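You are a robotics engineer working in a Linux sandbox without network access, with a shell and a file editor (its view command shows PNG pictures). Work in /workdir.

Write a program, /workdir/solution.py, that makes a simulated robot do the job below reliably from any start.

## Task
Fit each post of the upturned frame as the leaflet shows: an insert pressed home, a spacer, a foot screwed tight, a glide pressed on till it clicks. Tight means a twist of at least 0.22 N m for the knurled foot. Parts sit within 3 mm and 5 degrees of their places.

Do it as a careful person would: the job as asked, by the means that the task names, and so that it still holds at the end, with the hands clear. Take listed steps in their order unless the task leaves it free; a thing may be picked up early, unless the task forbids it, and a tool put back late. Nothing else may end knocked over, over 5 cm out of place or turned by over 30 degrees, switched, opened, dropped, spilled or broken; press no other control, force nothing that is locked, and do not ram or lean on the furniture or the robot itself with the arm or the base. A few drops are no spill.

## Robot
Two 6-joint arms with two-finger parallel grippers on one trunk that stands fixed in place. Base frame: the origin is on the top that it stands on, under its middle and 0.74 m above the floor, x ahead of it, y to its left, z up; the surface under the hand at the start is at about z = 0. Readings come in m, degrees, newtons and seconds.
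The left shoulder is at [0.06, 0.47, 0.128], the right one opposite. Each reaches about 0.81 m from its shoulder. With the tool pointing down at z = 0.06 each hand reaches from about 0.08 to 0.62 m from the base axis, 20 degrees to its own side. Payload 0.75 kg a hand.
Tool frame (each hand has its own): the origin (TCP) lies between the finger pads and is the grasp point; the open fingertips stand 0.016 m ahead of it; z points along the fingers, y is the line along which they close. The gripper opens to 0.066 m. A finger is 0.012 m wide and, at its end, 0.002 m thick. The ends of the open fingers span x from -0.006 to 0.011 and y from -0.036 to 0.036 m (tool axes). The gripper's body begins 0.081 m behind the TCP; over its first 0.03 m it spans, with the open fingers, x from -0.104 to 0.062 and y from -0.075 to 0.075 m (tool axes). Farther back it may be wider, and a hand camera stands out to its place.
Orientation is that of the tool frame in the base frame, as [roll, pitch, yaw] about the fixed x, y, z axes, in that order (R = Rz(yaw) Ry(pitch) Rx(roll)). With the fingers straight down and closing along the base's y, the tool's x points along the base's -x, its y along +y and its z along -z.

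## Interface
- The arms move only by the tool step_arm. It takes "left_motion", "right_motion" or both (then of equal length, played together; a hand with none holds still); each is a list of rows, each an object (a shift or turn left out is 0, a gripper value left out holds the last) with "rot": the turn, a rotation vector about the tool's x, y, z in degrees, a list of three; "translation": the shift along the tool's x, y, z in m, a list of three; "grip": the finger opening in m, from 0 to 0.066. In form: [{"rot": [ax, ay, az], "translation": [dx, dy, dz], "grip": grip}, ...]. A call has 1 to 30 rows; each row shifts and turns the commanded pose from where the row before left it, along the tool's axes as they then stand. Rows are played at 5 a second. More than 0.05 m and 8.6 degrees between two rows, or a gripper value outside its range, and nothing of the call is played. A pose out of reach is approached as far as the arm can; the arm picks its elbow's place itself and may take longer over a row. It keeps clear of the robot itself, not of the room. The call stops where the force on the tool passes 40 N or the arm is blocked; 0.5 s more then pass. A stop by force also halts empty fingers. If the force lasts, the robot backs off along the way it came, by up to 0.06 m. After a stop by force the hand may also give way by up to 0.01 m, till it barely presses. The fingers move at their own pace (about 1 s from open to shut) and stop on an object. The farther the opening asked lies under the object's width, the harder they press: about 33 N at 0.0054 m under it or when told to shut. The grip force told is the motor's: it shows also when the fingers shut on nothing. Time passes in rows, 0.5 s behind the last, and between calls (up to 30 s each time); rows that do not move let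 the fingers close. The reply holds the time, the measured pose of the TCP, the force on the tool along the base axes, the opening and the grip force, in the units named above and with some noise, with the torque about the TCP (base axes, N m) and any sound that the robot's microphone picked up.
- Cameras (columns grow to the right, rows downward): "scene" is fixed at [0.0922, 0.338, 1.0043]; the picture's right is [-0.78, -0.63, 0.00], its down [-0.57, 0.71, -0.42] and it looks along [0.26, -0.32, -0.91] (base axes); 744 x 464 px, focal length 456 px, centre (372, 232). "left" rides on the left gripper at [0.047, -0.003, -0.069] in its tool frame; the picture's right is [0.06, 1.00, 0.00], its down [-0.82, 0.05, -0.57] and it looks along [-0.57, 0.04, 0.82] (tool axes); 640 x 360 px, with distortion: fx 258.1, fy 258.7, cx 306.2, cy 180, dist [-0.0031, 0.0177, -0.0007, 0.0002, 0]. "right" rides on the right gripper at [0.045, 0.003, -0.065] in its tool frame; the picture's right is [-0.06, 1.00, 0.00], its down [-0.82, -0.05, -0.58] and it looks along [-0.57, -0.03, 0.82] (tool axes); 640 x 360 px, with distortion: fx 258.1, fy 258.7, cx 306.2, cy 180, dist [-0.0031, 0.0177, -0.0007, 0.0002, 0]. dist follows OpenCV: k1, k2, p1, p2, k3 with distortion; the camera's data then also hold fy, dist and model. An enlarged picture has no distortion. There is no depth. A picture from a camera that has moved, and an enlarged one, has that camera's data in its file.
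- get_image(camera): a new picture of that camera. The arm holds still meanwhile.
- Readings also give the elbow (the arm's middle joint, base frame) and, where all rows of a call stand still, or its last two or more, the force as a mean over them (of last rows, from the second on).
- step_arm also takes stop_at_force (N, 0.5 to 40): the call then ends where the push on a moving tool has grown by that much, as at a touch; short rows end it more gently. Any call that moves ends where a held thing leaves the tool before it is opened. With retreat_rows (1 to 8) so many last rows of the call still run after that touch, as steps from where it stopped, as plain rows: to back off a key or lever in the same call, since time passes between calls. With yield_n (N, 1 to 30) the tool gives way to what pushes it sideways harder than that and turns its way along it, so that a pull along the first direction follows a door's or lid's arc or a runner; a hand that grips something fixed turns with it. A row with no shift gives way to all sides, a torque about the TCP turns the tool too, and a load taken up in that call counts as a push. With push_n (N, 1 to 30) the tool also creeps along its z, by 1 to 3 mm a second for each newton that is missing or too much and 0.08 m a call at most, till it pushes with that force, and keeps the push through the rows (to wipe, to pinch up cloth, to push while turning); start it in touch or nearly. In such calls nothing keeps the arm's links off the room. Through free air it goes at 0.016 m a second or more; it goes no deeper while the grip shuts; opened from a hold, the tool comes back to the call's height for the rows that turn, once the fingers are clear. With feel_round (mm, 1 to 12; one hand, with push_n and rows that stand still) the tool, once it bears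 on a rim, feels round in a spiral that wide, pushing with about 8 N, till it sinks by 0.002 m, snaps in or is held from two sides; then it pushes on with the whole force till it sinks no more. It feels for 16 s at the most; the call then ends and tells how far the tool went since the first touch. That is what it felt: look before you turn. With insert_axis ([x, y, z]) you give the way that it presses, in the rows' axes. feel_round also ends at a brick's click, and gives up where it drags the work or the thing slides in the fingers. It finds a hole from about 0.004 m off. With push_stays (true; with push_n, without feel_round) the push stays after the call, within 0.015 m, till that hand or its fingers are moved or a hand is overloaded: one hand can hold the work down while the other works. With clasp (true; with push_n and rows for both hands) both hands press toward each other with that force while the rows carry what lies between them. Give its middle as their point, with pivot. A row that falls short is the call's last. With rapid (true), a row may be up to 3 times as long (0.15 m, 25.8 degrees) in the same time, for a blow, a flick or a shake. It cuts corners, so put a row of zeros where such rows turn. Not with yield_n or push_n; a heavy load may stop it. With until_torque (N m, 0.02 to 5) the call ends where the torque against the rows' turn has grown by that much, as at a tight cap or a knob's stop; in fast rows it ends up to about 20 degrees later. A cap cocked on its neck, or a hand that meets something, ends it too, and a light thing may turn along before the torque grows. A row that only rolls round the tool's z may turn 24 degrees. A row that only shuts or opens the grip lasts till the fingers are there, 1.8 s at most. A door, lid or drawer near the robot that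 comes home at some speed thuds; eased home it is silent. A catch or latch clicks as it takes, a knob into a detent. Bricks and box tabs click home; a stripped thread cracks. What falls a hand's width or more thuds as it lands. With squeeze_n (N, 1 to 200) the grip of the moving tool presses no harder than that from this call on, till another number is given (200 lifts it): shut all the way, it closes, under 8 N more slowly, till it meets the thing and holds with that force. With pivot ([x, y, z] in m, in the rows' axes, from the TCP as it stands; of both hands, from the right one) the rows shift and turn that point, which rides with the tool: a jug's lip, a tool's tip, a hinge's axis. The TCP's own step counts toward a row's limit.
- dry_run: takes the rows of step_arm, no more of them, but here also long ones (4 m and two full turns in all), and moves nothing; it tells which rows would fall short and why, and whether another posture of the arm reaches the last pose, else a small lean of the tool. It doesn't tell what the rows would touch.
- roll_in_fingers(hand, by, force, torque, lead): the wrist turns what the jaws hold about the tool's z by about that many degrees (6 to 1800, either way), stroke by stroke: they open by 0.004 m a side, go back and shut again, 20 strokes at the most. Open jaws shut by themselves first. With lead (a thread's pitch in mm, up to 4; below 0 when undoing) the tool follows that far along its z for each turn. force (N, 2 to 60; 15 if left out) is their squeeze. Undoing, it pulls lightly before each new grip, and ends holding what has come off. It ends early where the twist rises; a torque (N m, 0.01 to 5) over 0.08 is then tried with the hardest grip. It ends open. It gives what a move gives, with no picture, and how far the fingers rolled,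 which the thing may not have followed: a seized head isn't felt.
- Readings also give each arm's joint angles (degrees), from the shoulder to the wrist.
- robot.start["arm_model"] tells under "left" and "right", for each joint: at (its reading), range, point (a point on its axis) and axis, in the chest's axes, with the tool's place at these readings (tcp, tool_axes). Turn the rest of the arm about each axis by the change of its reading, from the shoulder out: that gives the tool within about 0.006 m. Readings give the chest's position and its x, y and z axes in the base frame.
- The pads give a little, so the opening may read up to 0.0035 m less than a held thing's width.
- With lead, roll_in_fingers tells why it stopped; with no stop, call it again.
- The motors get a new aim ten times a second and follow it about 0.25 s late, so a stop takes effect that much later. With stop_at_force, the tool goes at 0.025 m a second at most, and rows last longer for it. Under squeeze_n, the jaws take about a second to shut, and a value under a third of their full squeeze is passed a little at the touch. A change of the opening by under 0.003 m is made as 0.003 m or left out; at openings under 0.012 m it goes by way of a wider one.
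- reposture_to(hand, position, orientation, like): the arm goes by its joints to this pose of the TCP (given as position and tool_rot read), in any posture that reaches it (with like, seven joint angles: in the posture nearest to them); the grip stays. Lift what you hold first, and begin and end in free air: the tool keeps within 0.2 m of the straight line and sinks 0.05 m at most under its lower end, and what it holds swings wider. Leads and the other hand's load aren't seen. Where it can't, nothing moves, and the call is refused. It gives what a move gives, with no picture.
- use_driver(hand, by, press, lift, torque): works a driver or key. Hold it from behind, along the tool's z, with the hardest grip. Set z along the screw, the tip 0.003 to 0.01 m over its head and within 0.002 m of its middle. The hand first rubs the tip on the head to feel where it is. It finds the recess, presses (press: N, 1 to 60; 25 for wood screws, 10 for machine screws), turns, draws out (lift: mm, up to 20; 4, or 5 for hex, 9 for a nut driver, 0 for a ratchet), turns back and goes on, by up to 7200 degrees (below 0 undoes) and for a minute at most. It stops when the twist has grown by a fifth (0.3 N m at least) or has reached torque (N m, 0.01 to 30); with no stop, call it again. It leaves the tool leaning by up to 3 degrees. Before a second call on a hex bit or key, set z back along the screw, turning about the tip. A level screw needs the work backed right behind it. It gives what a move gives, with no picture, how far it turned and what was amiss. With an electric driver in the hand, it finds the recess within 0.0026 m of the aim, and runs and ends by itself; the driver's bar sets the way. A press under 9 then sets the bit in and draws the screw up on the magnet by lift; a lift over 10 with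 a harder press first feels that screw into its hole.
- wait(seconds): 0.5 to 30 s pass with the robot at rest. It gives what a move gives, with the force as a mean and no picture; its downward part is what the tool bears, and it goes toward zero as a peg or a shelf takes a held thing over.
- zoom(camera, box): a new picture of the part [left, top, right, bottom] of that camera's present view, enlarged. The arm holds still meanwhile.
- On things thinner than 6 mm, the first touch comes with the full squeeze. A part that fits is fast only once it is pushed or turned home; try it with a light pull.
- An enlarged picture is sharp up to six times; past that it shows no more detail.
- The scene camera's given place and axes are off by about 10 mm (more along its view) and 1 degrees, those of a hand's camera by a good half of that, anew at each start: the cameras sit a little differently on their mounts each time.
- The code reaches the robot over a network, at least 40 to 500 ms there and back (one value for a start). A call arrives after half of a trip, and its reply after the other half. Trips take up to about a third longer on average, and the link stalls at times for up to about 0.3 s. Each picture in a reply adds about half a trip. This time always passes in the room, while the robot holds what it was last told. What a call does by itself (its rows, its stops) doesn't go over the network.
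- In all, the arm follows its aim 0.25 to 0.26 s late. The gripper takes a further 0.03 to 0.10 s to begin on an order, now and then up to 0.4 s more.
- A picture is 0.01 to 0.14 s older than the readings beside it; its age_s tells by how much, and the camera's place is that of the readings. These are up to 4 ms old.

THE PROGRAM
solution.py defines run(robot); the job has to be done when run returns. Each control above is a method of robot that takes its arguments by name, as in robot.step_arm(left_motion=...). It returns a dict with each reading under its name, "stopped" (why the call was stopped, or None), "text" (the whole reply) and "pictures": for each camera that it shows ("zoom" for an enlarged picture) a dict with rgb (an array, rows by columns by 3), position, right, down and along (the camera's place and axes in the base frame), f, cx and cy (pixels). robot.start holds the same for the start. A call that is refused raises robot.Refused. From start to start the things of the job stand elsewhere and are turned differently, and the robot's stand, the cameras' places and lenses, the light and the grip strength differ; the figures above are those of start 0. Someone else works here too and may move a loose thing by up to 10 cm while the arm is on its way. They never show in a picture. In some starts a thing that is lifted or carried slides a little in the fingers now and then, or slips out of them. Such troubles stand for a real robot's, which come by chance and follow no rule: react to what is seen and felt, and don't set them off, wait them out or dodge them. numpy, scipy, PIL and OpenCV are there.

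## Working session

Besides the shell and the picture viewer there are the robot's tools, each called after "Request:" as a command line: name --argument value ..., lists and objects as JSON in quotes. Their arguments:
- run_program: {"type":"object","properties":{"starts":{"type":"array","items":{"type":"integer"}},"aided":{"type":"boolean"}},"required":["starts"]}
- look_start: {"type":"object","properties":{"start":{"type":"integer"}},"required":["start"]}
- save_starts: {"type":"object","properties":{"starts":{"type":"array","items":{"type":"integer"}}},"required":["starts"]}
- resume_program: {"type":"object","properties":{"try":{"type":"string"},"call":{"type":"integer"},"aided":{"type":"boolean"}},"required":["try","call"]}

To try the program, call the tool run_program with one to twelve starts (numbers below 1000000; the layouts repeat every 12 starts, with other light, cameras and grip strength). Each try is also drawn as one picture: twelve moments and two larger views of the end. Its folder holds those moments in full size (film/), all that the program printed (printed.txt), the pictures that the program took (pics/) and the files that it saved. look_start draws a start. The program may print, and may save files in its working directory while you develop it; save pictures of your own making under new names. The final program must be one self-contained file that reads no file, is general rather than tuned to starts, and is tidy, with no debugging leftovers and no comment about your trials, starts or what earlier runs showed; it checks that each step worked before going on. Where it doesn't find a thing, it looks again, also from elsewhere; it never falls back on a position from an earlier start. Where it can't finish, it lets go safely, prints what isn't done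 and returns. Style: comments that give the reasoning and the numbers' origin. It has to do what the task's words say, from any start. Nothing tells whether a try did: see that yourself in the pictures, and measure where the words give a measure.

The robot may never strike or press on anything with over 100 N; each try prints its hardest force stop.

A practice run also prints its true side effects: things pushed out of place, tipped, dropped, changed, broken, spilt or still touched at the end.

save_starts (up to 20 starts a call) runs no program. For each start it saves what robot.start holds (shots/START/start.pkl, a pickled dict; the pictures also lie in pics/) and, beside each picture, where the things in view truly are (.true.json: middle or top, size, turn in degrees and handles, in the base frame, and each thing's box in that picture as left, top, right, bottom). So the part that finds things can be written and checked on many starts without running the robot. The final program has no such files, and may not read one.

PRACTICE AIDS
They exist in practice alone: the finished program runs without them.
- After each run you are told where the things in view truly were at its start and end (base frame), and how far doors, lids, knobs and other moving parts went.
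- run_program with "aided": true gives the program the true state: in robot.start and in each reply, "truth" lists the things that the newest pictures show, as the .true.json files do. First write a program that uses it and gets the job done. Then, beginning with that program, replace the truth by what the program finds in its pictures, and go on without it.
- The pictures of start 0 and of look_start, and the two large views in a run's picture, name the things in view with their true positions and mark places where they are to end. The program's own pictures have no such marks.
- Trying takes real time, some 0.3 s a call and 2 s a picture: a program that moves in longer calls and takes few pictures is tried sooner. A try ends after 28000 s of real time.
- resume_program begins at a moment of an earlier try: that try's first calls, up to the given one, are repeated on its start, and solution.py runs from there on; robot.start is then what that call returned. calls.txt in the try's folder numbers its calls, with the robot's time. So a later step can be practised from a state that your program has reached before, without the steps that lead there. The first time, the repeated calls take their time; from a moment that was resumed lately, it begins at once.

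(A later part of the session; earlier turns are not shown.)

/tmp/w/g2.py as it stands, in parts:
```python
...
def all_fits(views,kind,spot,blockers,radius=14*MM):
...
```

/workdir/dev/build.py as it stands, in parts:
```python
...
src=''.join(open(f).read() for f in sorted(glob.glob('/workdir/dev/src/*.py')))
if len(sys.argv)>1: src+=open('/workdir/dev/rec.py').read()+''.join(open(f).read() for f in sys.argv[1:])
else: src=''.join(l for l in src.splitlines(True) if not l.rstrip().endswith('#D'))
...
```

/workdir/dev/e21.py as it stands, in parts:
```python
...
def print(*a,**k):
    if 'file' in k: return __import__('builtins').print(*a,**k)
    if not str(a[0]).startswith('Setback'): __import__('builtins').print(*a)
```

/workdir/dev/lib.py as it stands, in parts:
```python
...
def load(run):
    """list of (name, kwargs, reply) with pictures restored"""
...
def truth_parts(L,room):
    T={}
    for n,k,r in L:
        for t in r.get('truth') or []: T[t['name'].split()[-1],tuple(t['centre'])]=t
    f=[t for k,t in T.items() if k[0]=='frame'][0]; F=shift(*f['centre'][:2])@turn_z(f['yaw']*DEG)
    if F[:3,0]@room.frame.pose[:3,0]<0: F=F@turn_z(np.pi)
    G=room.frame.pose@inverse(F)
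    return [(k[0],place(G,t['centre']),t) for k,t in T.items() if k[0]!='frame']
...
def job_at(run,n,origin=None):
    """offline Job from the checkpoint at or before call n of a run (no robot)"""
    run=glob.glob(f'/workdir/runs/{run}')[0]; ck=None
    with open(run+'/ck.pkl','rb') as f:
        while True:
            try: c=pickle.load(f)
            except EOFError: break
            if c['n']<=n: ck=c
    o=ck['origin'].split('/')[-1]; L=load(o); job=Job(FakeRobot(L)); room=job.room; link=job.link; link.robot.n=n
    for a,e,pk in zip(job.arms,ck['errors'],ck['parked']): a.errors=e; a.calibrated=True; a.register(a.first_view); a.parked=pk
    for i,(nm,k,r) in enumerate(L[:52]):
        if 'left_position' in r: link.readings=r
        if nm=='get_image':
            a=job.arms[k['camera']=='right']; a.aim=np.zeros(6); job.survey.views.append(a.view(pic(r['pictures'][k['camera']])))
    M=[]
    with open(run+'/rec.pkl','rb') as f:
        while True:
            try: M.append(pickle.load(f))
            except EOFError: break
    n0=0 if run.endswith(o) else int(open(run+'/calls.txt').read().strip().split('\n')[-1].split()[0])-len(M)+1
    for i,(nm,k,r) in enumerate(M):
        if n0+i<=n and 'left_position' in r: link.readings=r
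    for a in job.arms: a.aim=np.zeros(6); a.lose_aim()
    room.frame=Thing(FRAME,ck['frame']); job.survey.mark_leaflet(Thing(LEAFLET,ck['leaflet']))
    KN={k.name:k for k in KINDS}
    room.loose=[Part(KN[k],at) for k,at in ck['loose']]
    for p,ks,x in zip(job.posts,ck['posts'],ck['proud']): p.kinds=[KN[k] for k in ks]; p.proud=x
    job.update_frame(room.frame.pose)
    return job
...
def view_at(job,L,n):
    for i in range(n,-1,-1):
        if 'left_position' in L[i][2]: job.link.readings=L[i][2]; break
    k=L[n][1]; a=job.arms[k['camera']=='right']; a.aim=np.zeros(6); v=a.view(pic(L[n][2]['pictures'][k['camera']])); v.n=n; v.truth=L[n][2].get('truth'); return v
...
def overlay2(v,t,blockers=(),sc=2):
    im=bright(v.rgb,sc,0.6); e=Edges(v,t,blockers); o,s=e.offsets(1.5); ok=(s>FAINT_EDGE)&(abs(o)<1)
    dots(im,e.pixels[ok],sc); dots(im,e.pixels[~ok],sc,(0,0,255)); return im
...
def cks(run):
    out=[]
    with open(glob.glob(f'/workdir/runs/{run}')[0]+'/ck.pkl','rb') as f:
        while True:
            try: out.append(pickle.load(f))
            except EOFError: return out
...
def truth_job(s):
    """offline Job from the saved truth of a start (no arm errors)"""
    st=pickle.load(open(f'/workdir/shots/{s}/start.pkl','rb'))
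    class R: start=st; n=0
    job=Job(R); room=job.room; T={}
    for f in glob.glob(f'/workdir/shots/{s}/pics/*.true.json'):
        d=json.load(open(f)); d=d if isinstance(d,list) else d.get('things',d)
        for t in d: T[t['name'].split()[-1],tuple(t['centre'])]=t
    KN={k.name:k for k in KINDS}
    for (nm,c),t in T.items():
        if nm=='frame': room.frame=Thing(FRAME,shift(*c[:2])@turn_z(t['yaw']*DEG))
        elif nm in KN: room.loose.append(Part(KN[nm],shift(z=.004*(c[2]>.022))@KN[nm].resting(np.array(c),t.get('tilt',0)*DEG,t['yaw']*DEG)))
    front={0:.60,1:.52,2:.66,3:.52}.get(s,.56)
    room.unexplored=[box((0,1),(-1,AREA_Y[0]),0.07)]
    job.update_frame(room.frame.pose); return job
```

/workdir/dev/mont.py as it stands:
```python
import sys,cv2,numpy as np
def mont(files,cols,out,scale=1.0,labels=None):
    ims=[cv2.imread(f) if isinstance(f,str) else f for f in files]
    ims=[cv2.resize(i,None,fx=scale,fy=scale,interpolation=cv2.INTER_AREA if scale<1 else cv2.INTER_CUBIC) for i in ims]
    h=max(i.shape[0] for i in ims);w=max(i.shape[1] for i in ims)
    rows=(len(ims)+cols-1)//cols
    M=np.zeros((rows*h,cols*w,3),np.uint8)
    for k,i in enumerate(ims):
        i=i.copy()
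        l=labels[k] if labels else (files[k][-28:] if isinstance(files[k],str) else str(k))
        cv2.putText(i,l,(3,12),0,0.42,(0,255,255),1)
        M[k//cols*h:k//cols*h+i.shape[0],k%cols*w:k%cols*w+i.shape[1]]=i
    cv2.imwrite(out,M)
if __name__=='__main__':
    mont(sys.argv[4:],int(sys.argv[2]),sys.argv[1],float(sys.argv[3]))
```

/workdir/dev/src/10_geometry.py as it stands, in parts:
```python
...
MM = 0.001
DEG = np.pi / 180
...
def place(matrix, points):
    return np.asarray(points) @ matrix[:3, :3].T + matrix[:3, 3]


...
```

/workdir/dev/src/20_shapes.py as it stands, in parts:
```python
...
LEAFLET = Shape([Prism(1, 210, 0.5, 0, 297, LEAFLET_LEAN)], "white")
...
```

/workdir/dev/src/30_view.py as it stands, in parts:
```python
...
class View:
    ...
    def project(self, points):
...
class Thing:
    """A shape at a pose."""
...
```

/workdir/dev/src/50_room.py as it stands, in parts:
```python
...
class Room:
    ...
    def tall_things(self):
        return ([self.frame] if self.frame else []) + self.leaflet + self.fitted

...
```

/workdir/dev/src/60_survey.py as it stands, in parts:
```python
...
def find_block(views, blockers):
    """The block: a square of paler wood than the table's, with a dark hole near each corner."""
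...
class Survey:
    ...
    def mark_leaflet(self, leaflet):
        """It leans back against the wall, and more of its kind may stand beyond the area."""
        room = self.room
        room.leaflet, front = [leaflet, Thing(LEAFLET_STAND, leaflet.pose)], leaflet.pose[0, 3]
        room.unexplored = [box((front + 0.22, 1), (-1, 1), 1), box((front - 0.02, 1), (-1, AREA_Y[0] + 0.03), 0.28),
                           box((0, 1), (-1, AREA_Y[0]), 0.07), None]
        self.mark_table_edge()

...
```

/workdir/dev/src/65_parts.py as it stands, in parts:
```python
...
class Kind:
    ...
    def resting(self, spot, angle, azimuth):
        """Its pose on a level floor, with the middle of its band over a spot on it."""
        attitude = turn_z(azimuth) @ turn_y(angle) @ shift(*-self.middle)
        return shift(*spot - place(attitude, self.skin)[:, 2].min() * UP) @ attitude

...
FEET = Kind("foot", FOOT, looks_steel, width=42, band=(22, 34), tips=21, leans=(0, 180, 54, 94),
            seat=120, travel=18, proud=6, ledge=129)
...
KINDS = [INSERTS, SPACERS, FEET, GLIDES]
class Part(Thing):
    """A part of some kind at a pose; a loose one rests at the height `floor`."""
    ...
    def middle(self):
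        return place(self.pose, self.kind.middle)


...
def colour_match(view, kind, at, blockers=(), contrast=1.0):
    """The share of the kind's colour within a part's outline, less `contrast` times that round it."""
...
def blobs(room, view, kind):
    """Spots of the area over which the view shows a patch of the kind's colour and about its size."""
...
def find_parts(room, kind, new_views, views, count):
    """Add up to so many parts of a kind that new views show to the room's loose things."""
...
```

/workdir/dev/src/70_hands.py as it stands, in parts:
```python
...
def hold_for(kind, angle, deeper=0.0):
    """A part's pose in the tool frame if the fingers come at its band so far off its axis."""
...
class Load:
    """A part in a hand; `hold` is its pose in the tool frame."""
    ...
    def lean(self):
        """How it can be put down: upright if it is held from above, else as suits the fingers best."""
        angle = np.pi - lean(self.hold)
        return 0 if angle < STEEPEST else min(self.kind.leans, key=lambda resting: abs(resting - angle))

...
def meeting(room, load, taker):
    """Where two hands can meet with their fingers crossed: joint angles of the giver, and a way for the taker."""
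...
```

```bash
cd /workdir; python - <<'E'
for f in ('dev/lib.py','dev/rec.py'):
    s=open(f).read()
    s=s.replace("job.survey.mark_leaflet(Thing(LEAFLET,ck['leaflet']))","job.survey.mark_leaflet(Thing(LEAFLET,ck['leaflet'])); room.blocks=[find_block(job.survey.views,room.tall_things())]")
    s=s.replace("KN[nm].resting(np.array(c),","KN[nm].resting(np.array(c)*[1,1,0],")
    open(f,'w').write(s)
E
cat > /tmp/w/h1.py <<'E'
exec(open('/workdir/dev/lib.py').read())
import time
CK=cks('023_start5'); job=job_at('023_start5',CK[0]['n']); room=job.room
for kind in KINDS:
  for arm in job.arms[:1]:
    ok=[]
    for a in list(range(-170,-50,15))+list(range(55,181,10))+[180]:
        try: j,w=meeting(room,Load(arm,kind,hold_for(kind,a*DEG)),job.arms[1]); ok.append(f'{a}:{round(w.cost)}')
        except Trouble: ok.append(f'{a}:X')
    print(kind.name,' '.join(ok),flush=True)
E
cat > /tmp/w/h2.py <<'E'
exec(open('/workdir/dev/lib.py').read())
import time
for run in ['023_start0','023_start1','020_start2','020_start3','023_start4','023_start5','023_start6','023_start7','020_start8','020_start9','020_start10','020_start11'][int(sys.argv[1])::int(sys.argv[2])]:
    CK=cks(run); job=job_at(run,CK[0]['n']); room=job.room; old=room.loose; room.loose=[]; t=time.time()
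    T=[x for x in truth_parts(load(run)[:60],room)]
    for kind in KINDS: find_parts(room,kind,job.survey.views,job.survey.views,6)
    def near(p): return min(np.linalg.norm(c[:2]-p.middle[:2]) for k,c,t in T if k==p.kind.name)
    print(run,''.join(p.kind.name[0] for p in old),round(time.time()-t),[(p.kind.name[0],round(float(p.score),2))+((round(lean(p.pose)/DEG),) if lean(p.pose)>.2 else ())+(('FL',p.floor) if p.floor else ())+(('PH',(p.middle*1e3).round().tolist()) if near(p)>.015 else ()) for p in room.loose],flush=True)
E
export OMP_NUM_THREADS=1; (python /tmp/w/h1.py; python /tmp/w/h2.py 0 2) > /tmp/w/o0 2>&1 & python /tmp/w/h2.py 1 2 | tr -d "'" ; wait; cat /tmp/w/o0 | tr -d "'"
```

```text
023_start1 iiissssffffggg 11 [(i, 1.62), (i, 1.54), (i, 1.47), (s, 1.82), (s, 1.82), (s, 1.83), (s, 1.77), (f, 1.76), (f, 1.63), (f, 1.76), (f, 1.63), (g, 1.93), (g, 1.93), (g, 1.91, PH, [452.0, -122.0, 6.0])]
020_start3 iiiissssffffgggg 16 [(i, 1.46), (i, 1.36), (i, 1.59), (i, 1.48), (s, 1.8), (s, 1.81), (s, 1.74), (s, 1.74), (f, 1.66), (f, 1.6), (f, 1.74), (f, 1.64), (g, 1.88), (g, 1.89), (g, 1.9), (g, 1.8)]
023_start5 iiiissssffffgggg 20 [(i, 1.48), (i, 1.55), (i, 1.38), (i, 1.39), (s, 1.75), (s, 1.57), (s, 1.63), (s, 1.79), (f, 1.82), (f, 1.75), (f, 1.66), (f, 1.67), (f, 1.46, 94, PH, [487.0, -289.0, 21.0]), (g, 1.94, 180), (g, 1.92, PH, [507.0, -220.0, 5.0]), (g, 1.92), (g, 1.83)]
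023_start7 iiissssffffgggg 13 [(i, 1.56), (i, 1.47), (i, 1.36), (s, 1.75), (s, 1.75), (s, 1.73), (s, 1.55), (f, 1.75), (f, 1.74), (f, 1.73), (f, 1.78), (g, 1.89), (g, 1.9), (g, 1.79)]
020_start9 iiisssfffgggg 13 [(i, 1.56), (i, 1.33), (i, 1.25), (s, 1.77), (s, 1.8), (s, 1.65), (f, 1.72), (f, 1.74), (f, 1.74), (g, 1.96, 180), (g, 1.92), (g, 1.92), (g, 1.84)]
020_start11 iiissssffffgggg 16 [(i, 1.25), (i, 1.5), (i, 1.31), (s, 1.78), (s, 1.6), (s, 1.68), (s, 1.64), (f, 1.72), (f, 1.68), (f, 1.61), (f, 1.5), (g, 1.91), (g, 1.85), (g, 2.04, 180), (g, 1.84)]
insert -170:7 -155:7 -140:7 -125:7 -110:8 -95:11 -80:X -65:X 55:X 65:X 75:X 85:X 95:12 105:7 115:5 125:5 135:5 145:5 155:5 165:6 175:6 180:7
spacer -170:7 -155:7 -140:7 -125:7 -110:8 -95:10 -80:16 -65:X 55:X 65:X 75:X 85:18 95:11 105:9 115:6 125:5 135:5 145:5 155:5 165:6 175:6 180:7
foot -170:7 -155:7 -140:7 -125:7 -110:8 -95:9 -80:X -65:X 55:X 65:X 75:X 85:X 95:7 105:6 115:5 125:5 135:5 145:5 155:5 165:6 175:6 180:7
glide -170:7 -155:7 -140:7 -125:7 -110:8 -95:9 -80:19 -65:X 55:X 65:X 75:X 85:18 95:7 105:6 115:5 125:5 135:5 145:5 155:5 165:6 175:6 180:7
023_start0 iiissssffffgggg 16 [(i, 1.49), (i, 1.47), (i, 1.21), (i, 1.31), (s, 1.66), (s, 1.72), (s, 1.69), (s, 1.67), (f, 1.69), (f, 1.61), (f, 1.77), (f, 1.82), (g, 1.89), (g, 1.85), (g, 1.86), (g, 2.07, 180, PH, [529.0, -258.0, 6.0])]
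020_start2 iiiissssffffgggg 13 [(i, 1.6), (i, 1.53), (i, 1.39), (i, 1.29), (s, 1.72), (s, 1.71), (s, 1.79), (s, 1.69), (f, 1.76), (f, 1.72), (f, 1.68, 178), (f, 1.62), (g, 1.96), (g, 1.94), (g, 1.98, 180, PH, [551.0, -196.0, 6.0]), (g, 1.91)]
023_start4 iiiissssffffgggg 19 [(i, 1.46), (i, 1.33), (i, 1.36), (i, 1.31), (s, 1.8), (s, 1.78), (s, 1.56), (s, 1.54), (f, 1.63), (f, 1.76), (f, 1.76), (f, 1.7), (g, 1.86), (g, 1.79, PH, [428.0, -75.0, 6.0]), (g, 1.76, 179), (g, 1.86)]
023_start6 iiisssffffgggg 17 [(i, 1.46), (i, 1.36), (i, 1.23), (s, 1.74), (s, 1.85), (s, 1.82), (f, 1.78), (f, 1.69), (f, 1.69), (f, 1.77), (g, 1.93), (g, 1.89), (g, 1.89), (g, 1.89)]
020_start8 iiiissssffffgggg 11 [(i, 1.62), (i, 1.44), (i, 1.54), (i, 1.45), (s, 1.79), (s, 1.77), (s, 1.59), (s, 1.59), (f, 1.68), (f, 1.77), (f, 1.78), (g, 1.97, 180), (g, 1.78), (g, 1.75), (g, 1.82)]
020_start10 iiiissssffffgggg 16 [(i, 1.52), (i, 1.46), (i, 1.48), (i, 1.38), (s, 1.79), (s, 1.75), (s, 1.75), (s, 1.76), (f, 1.89), (f, 1.75), (f, 1.79), (f, 1.66, 180), (g, 1.88), (g, 1.87), (g, 1.88), (g, 1.77)]
```

```bash
cd /workdir; cat > /tmp/w/g7.py <<'E'
import pickle,numpy as np,collections
O=pickle.load(open('/tmp/w/ff0.pkl','rb'))+pickle.load(open('/tmp/w/ff1.pkl','rb'))
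for near,con in ((True,.2),(True,1),(False,1)):
    sc=collections.defaultdict(list)
    for run,n,cls,nr,c,r in O:
        s=np.array([x[1]+x[3]-con*(x[3]-x[4]) for x in r]); ok=np.array([abs(x[0]-cls)<6 for x in r])
        if nr==near: sc[cls].append(float(s[ok].max().round(2)))
    print(near,con,{k:sorted(v)[:9] for k,v in sorted(sc.items())})
E
python /tmp/w/g7.py
cat > /tmp/w/g8.py <<'E'
__name__='x'; exec(open('/tmp/w/g2.py').read())
rng=np.random.default_rng(1)
for run in ['023_start0','023_start1','023_start4','023_start5','023_start6','023_start7'][int(sys.argv[1])::2]:
    L=load(run); CK=cks(run); job=job_at(run,CK[0]['n']); room=job.room; out=[]
    ns=[n for n,(nm,k,r) in enumerate(L) if nm=='get_image' and k['camera']=='right' and n>50 and r['pictures']['right']['position'][1]<-.08 and r['pictures']['right']['position'][0]>.25]
    for n in rng.permutation(ns)[:22]:
        v=view_at(job,L,n)
        if v.opening<.045: continue
        tr=[np.array(t['centre']) for t in v.truth or [] if 'foot' in t['name']]
        for spot in list(blobs(room,v,FEET))[:6]:
            if min([np.linalg.norm((spot-c)[:2]) for c in tr],default=1)<.05 or colour_match(v,FEET,FEET.resting(spot,0,0),room.tall_things())<.15: continue
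            r=all_fits([v],FEET,spot,room.tall_things())
            s=[(round(float(x[2]+colour_match(v,FEET,x[1],room.tall_things(),1)),2),round(float(x[2]+colour_match(v,FEET,x[1],room.tall_things(),.2)),2),x[0],round(float(x[2]),2)) for x in r]
            b=max(s); out.append((b[0],max(x[1] for x in s),b[2],b[3],round(float(np.linalg.norm(v.eye-spot)),2),(spot[:2]*1e3).round().astype(int).tolist(),int(n)))
    print(run,len(out),sorted(out)[::-1][:4],'| .2:',sorted(out,key=lambda x:-x[1])[:3],flush=True)
E
export OMP_NUM_THREADS=1; python /tmp/w/g8.py 0 > /tmp/w/o0 2>&1 & python /tmp/w/g8.py 1; wait; cat /tmp/w/o0
```

```text
True 0.2 {0: [0.02, 0.02, 0.06, 1.64, 1.7, 1.71, 1.73, 1.75, 1.76], 54: [1.34, 1.44, 1.45, 1.47, 1.47, 1.48, 1.5, 1.51, 1.52], 94: [1.36, 1.37, 1.4, 1.46, 1.53, 1.58, 1.68, 1.7, 1.75], 180: [1.57, 1.62, 1.73, 1.76, 1.81, 1.82, 1.85, 1.86, 1.87]}
True 1 {0: [0.02, 0.02, 0.06, 1.31, 1.68, 1.69, 1.71, 1.74, 1.74], 54: [1.32, 1.34, 1.43, 1.45, 1.47, 1.47, 1.48, 1.5, 1.5], 94: [1.35, 1.36, 1.39, 1.45, 1.52, 1.57, 1.67, 1.69, 1.74], 180: [1.56, 1.6, 1.72, 1.73, 1.77, 1.79, 1.81, 1.84, 1.85]}
False 1 {0: [1.6, 1.67, 1.68, 1.68, 1.68, 1.71, 1.72, 1.73, 1.73], 54: [0.21, 0.56, 0.58, 0.78, 0.82, 0.94, 1.39, 1.42, 1.49], 94: [1.41, 1.53, 1.67, 1.71, 1.73, 1.74, 1.78, 1.79, 1.86], 180: [1.54, 1.57, 1.61, 1.63, 1.65, 1.65, 1.66, 1.72, 1.72]}
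023_start1 16 [(1.86, 1.88, 0, 0.89, 0.48, [119, -141], 525), (1.78, 1.83, 0, 0.84, 0.35, [287, -135], 508), (1.78, 1.83, 0, 0.84, 0.33, [289, -134], 508), (1.67, 1.72, 0, 0.73, 0.37, [444, -41], 525)] | .2: [(1.86, 1.88, 0, 0.89, 0.48, [119, -141], 525), (1.78, 1.83, 0, 0.84, 0.35, [287, -135], 508), (1.78, 1.83, 0, 0.84, 0.33, [289, -134], 508)]
023_start5 19 [(1.67, 1.71, 180, 0.72, 0.16, [354, -198], 1462), (1.34, 1.34, 94, 0.38, 0.21, [500, -288], 2207), (1.3, 1.53, 0, 0.59, 0.59, [213, 212], 2151), (1.14, 1.27, 0, 0.3, 0.38, [710, -215], 365)] | .2: [(1.67, 1.71, 180, 0.72, 0.16, [354, -198], 1462), (1.3, 1.53, 0, 0.59, 0.59, [213, 212], 2151), (1.34, 1.34, 94, 0.38, 0.21, [500, -288], 2207)]
023_start7 16 [(1.59, 1.72, 0, 0.82, 0.48, [33, 31], 1297), (1.57, 1.83, 94, 0.91, 0.49, [279, 137], 1297), (1.55, 1.62, 94, 0.65, 0.49, [225, 140], 1297), (1.44, 1.45, 54, 0.52, 0.42, [243, -296], 567)] | .2: [(1.57, 1.83, 94, 0.91, 0.49, [279, 137], 1297), (1.59, 1.72, 0, 0.82, 0.48, [33, 31], 1297), (1.55, 1.62, 94, 0.65, 0.49, [225, 140], 1297)]
023_start0 9 [(1.6, 1.64, 54, 0.7, 0.41, [290, 122], 916), (1.34, 1.52, 54, 0.56, 0.37, [214, 72], 885), (1.09, 1.23, 54, 0.47, 0.38, [274, -304], 885), (1.08, 1.23, 54, 0.46, 0.38, [388, -306], 897)] | .2: [(1.6, 1.64, 54, 0.7, 0.41, [290, 122], 916), (1.34, 1.52, 54, 0.56, 0.37, [214, 72], 885), (1.08, 1.23, 54, 0.46, 0.38, [388, -306], 897)]
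023_start4 30 [(1.71, 1.78, 94, 0.8, 0.29, [485, -209], 1331), (1.63, 1.64, 94, 0.72, 0.36, [332, -338], 1331), (1.33, 1.43, 94, 0.48, 0.38, [473, -210], 925), (1.3, 1.3, 0, 0.34, 0.37, [708, -16], 1488)] | .2: [(1.71, 1.78, 94, 0.8, 0.29, [485, -209], 1331), (1.63, 1.64, 94, 0.72, 0.36, [332, -338], 1331), (1.33, 1.43, 94, 0.48, 0.38, [473, -210], 925)]
023_start6 33 [(1.51, 1.63, 94, 0.67, 0.34, [491, -322], 474), (1.32, 1.49, 94, 0.56, 0.37, [479, -322], 565), (1.27, 1.29, 94, 0.29, 0.21, [691, -189], 2056), (1.24, 1.37, 94, 0.42, 0.14, [460, -195], 1985)] | .2: [(1.51, 1.63, 94, 0.67, 0.34, [491, -322], 474), (1.32, 1.49, 94, 0.56, 0.37, [479, -322], 565), (1.24, 1.37, 94, 0.42, 0.14, [460, -195], 1985)]
```

```bash
cd /workdir; cat > /tmp/w/g9.py <<'E'
__name__='x'; exec(open('/tmp/w/g2.py').read())
ims=[]
for run,n,c in (('023_start4',1331,(485,-209)),('023_start4',1331,(332,-338)),('023_start6',474,(491,-322)),('023_start7',567,(243,-296)),('023_start5',2207,(500,-288)),('023_start6',1985,(460,-195)),('023_start5',1462,(354,-198)),('023_start4',925,(473,-210))):
    L=load(run); CK=cks(run); job=job_at(run,CK[0]['n']); room=job.room; v=view_at(job,L,n); spot=np.array([*c,0])*MM
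    r=all_fits([v],FEET,spot,room.tall_things()); x=max(r,key=lambda x:x[2]+colour_match(v,FEET,x[1],room.tall_things(),1))
    im=overlay2(v,Part(FEET,x[1]),sc=3); u=(v.project(place(x[1],FEET.middle))*3).astype(int)
    pad=cv2.copyMakeBorder(im,200,200,200,200,cv2.BORDER_CONSTANT); ims.append(pad[u[1]+20:u[1]+380,u[0]+20:u[0]+380])
cv2.imwrite('/tmp/w/a.png',np.vstack([np.hstack(ims[:4]),np.hstack(ims[4:])]))
O=pickle.load(open('/tmp/w/ff0.pkl','rb'))+pickle.load(open('/tmp/w/ff1.pkl','rb'))
for near in (True,False):
  for c in (0,54,94,180):
    q=[max([x for x in r if abs(x[0]-cls)<6],key=lambda x:x[1]+x[4])[1] for run,n,cls,nr,_,r in O if nr==near and cls==c]; print(near,c,np.sort(q)[:9].round(2))
E
python /tmp/w/g9.py
```

```text
Traceback (most recent call last):
  File "/tmp/w/g9.py", line 8, in <module>
    cv2.imwrite('/tmp/w/a.png',np.vstack([np.hstack(ims[:4]),np.hstack(ims[4:])]))
                                          ~~~~~~~~~^^^^^^^^^
ValueError: all the input array dimensions except for the concatenation axis must match exactly, but along dimension 0, the array at index 0 has size 0 and the array at index 2 has size 360
```

View /tmp/w/a.png

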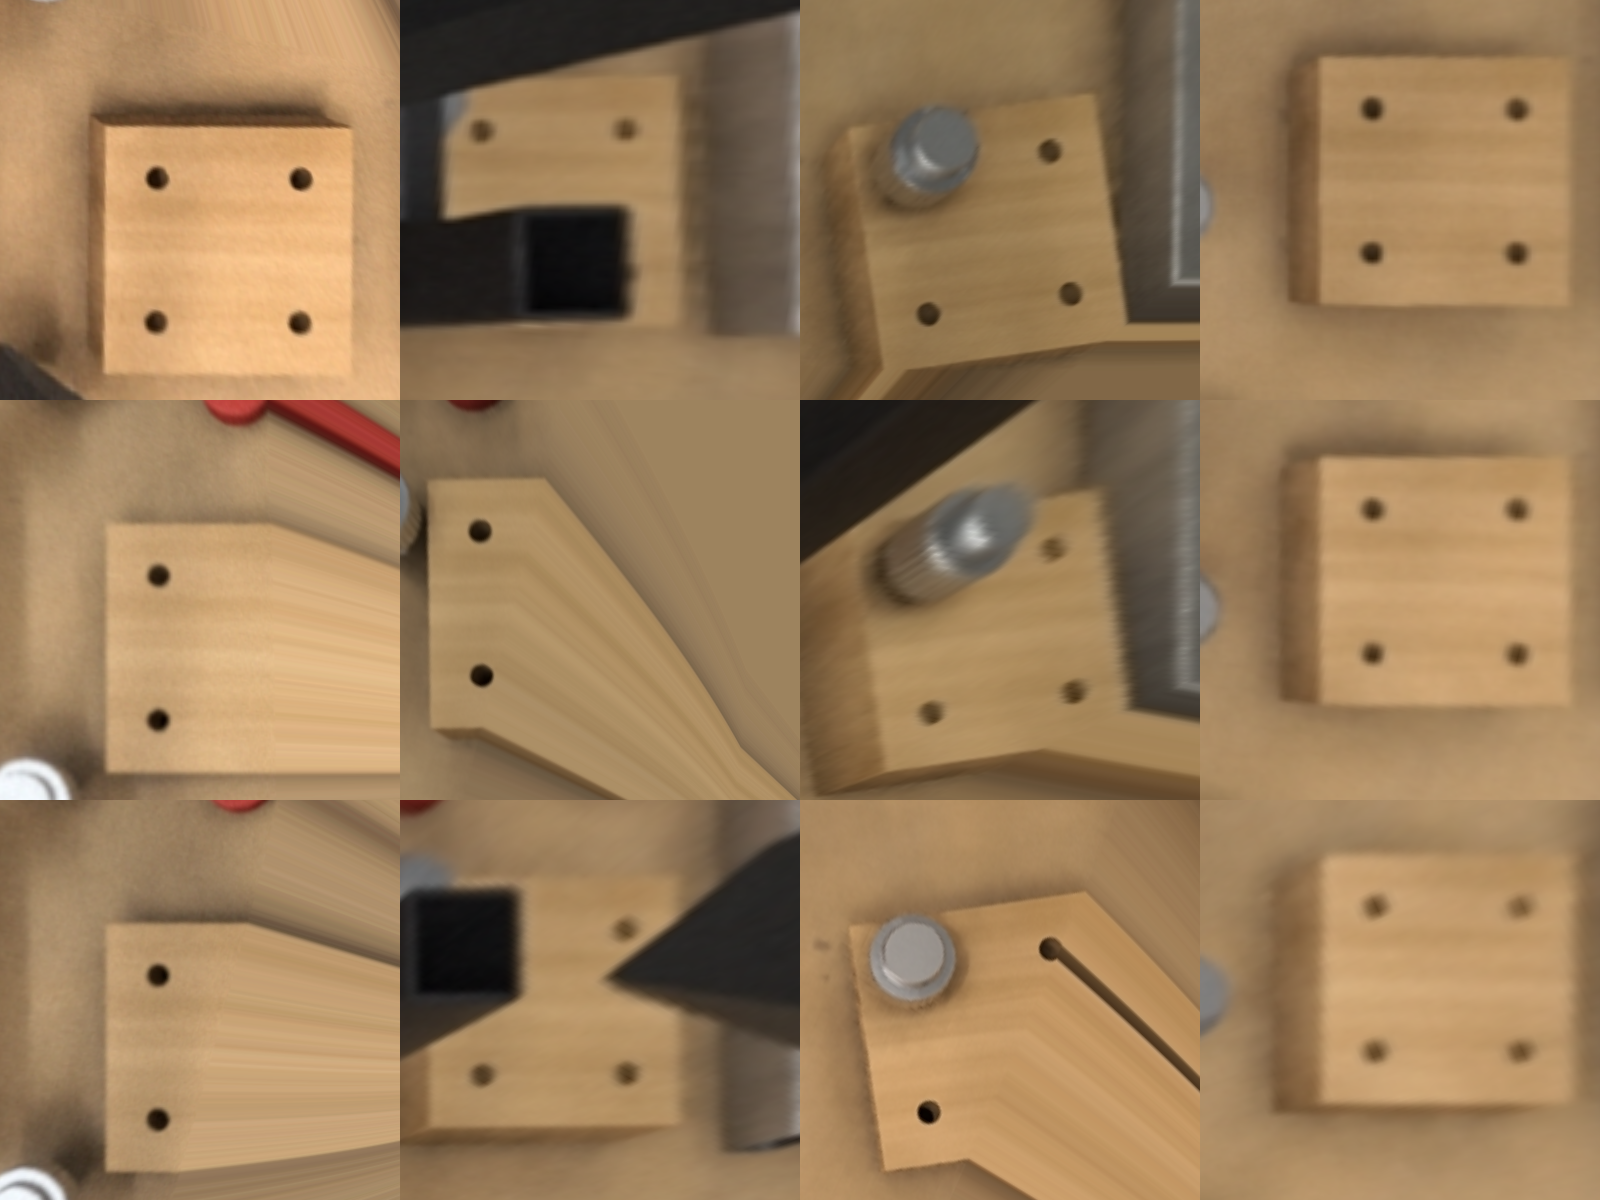

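```bash
cd /workdir; ls dev dev/src; wc -l dev/src/*; cat /tmp/w/g9.py
```

```text
dev:
a.png
b.png
base.py
build.py
cams.pkl
e0.py
e1.py
e10.py
e11.py
e12.py
e13.py
e14.py
e15.py
e2.py
e20.py
e21.py
e3.py
e4.py
e5.py
e6.py
e7.py
e8.py
e9.py
ecommon.py
ed.py
kin.py
lib.py
mont.py
rec.py
src
src_bak1
src_bak2
src_bak3
src_bak4
t1.py
t10.py
t11.py
t12.py
t13.py
t14.py
t15.py
t16.py
t17.py
t18.py
t19.py
t2.py
t20.py
t21.py
t22.py
t23.py
t24.py
t25.py
t26.py
t27.py
t28.py
t29.py
t3.py
t4.py
t5.py
t6.py
t7.py
t8.py
t9.py
v0.py
v1.py

dev/src:
10_geometry.py
20_shapes.py
30_view.py
40_arm.py
50_room.py
60_survey.py
65_parts.py
70_hands.py
80_job.py
    97 dev/src/10_geometry.py
   202 dev/src/20_shapes.py
   212 dev/src/30_view.py
   311 dev/src/40_arm.py
   146 dev/src/50_room.py
   404 dev/src/60_survey.py
   211 dev/src/65_parts.py
   356 dev/src/70_hands.py
   521 dev/src/80_job.py
  2460 total
__name__='x'; exec(open('/tmp/w/g2.py').read())
ims=[]
for run,n,c in (('023_start4',1331,(485,-209)),('023_start4',1331,(332,-338)),('023_start6',474,(491,-322)),('023_start7',567,(243,-296)),('023_start5',2207,(500,-288)),('023_start6',1985,(460,-195)),('023_start5',1462,(354,-198)),('023_start4',925,(473,-210))):
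    L=load(run); CK=cks(run); job=job_at(run,CK[0]['n']); room=job.room; v=view_at(job,L,n); spot=np.array([*c,0])*MM
    r=all_fits([v],FEET,spot,room.tall_things()); x=max(r,key=lambda x:x[2]+colour_match(v,FEET,x[1],room.tall_things(),1))
    im=overlay2(v,Part(FEET,x[1]),sc=3); u=(v.project(place(x[1],FEET.middle))*3).astype(int)
    pad=cv2.copyMakeBorder(im,200,200,200,200,cv2.BORDER_CONSTANT); ims.append(pad[u[1]+20:u[1]+380,u[0]+20:u[0]+380])
cv2.imwrite('/tmp/w/a.png',np.vstack([np.hstack(ims[:4]),np.hstack(ims[4:])]))
O=pickle.load(open('/tmp/w/ff0.pkl','rb'))+pickle.load(open('/tmp/w/ff1.pkl','rb'))
for near in (True,False):
  for c in (0,54,94,180):
    q=[max([x for x in r if abs(x[0]-cls)<6],key=lambda x:x[1]+x[4])[1] for run,n,cls,nr,_,r in O if nr==near and cls==c]; print(near,c,np.sort(q)[:9].round(2))
```

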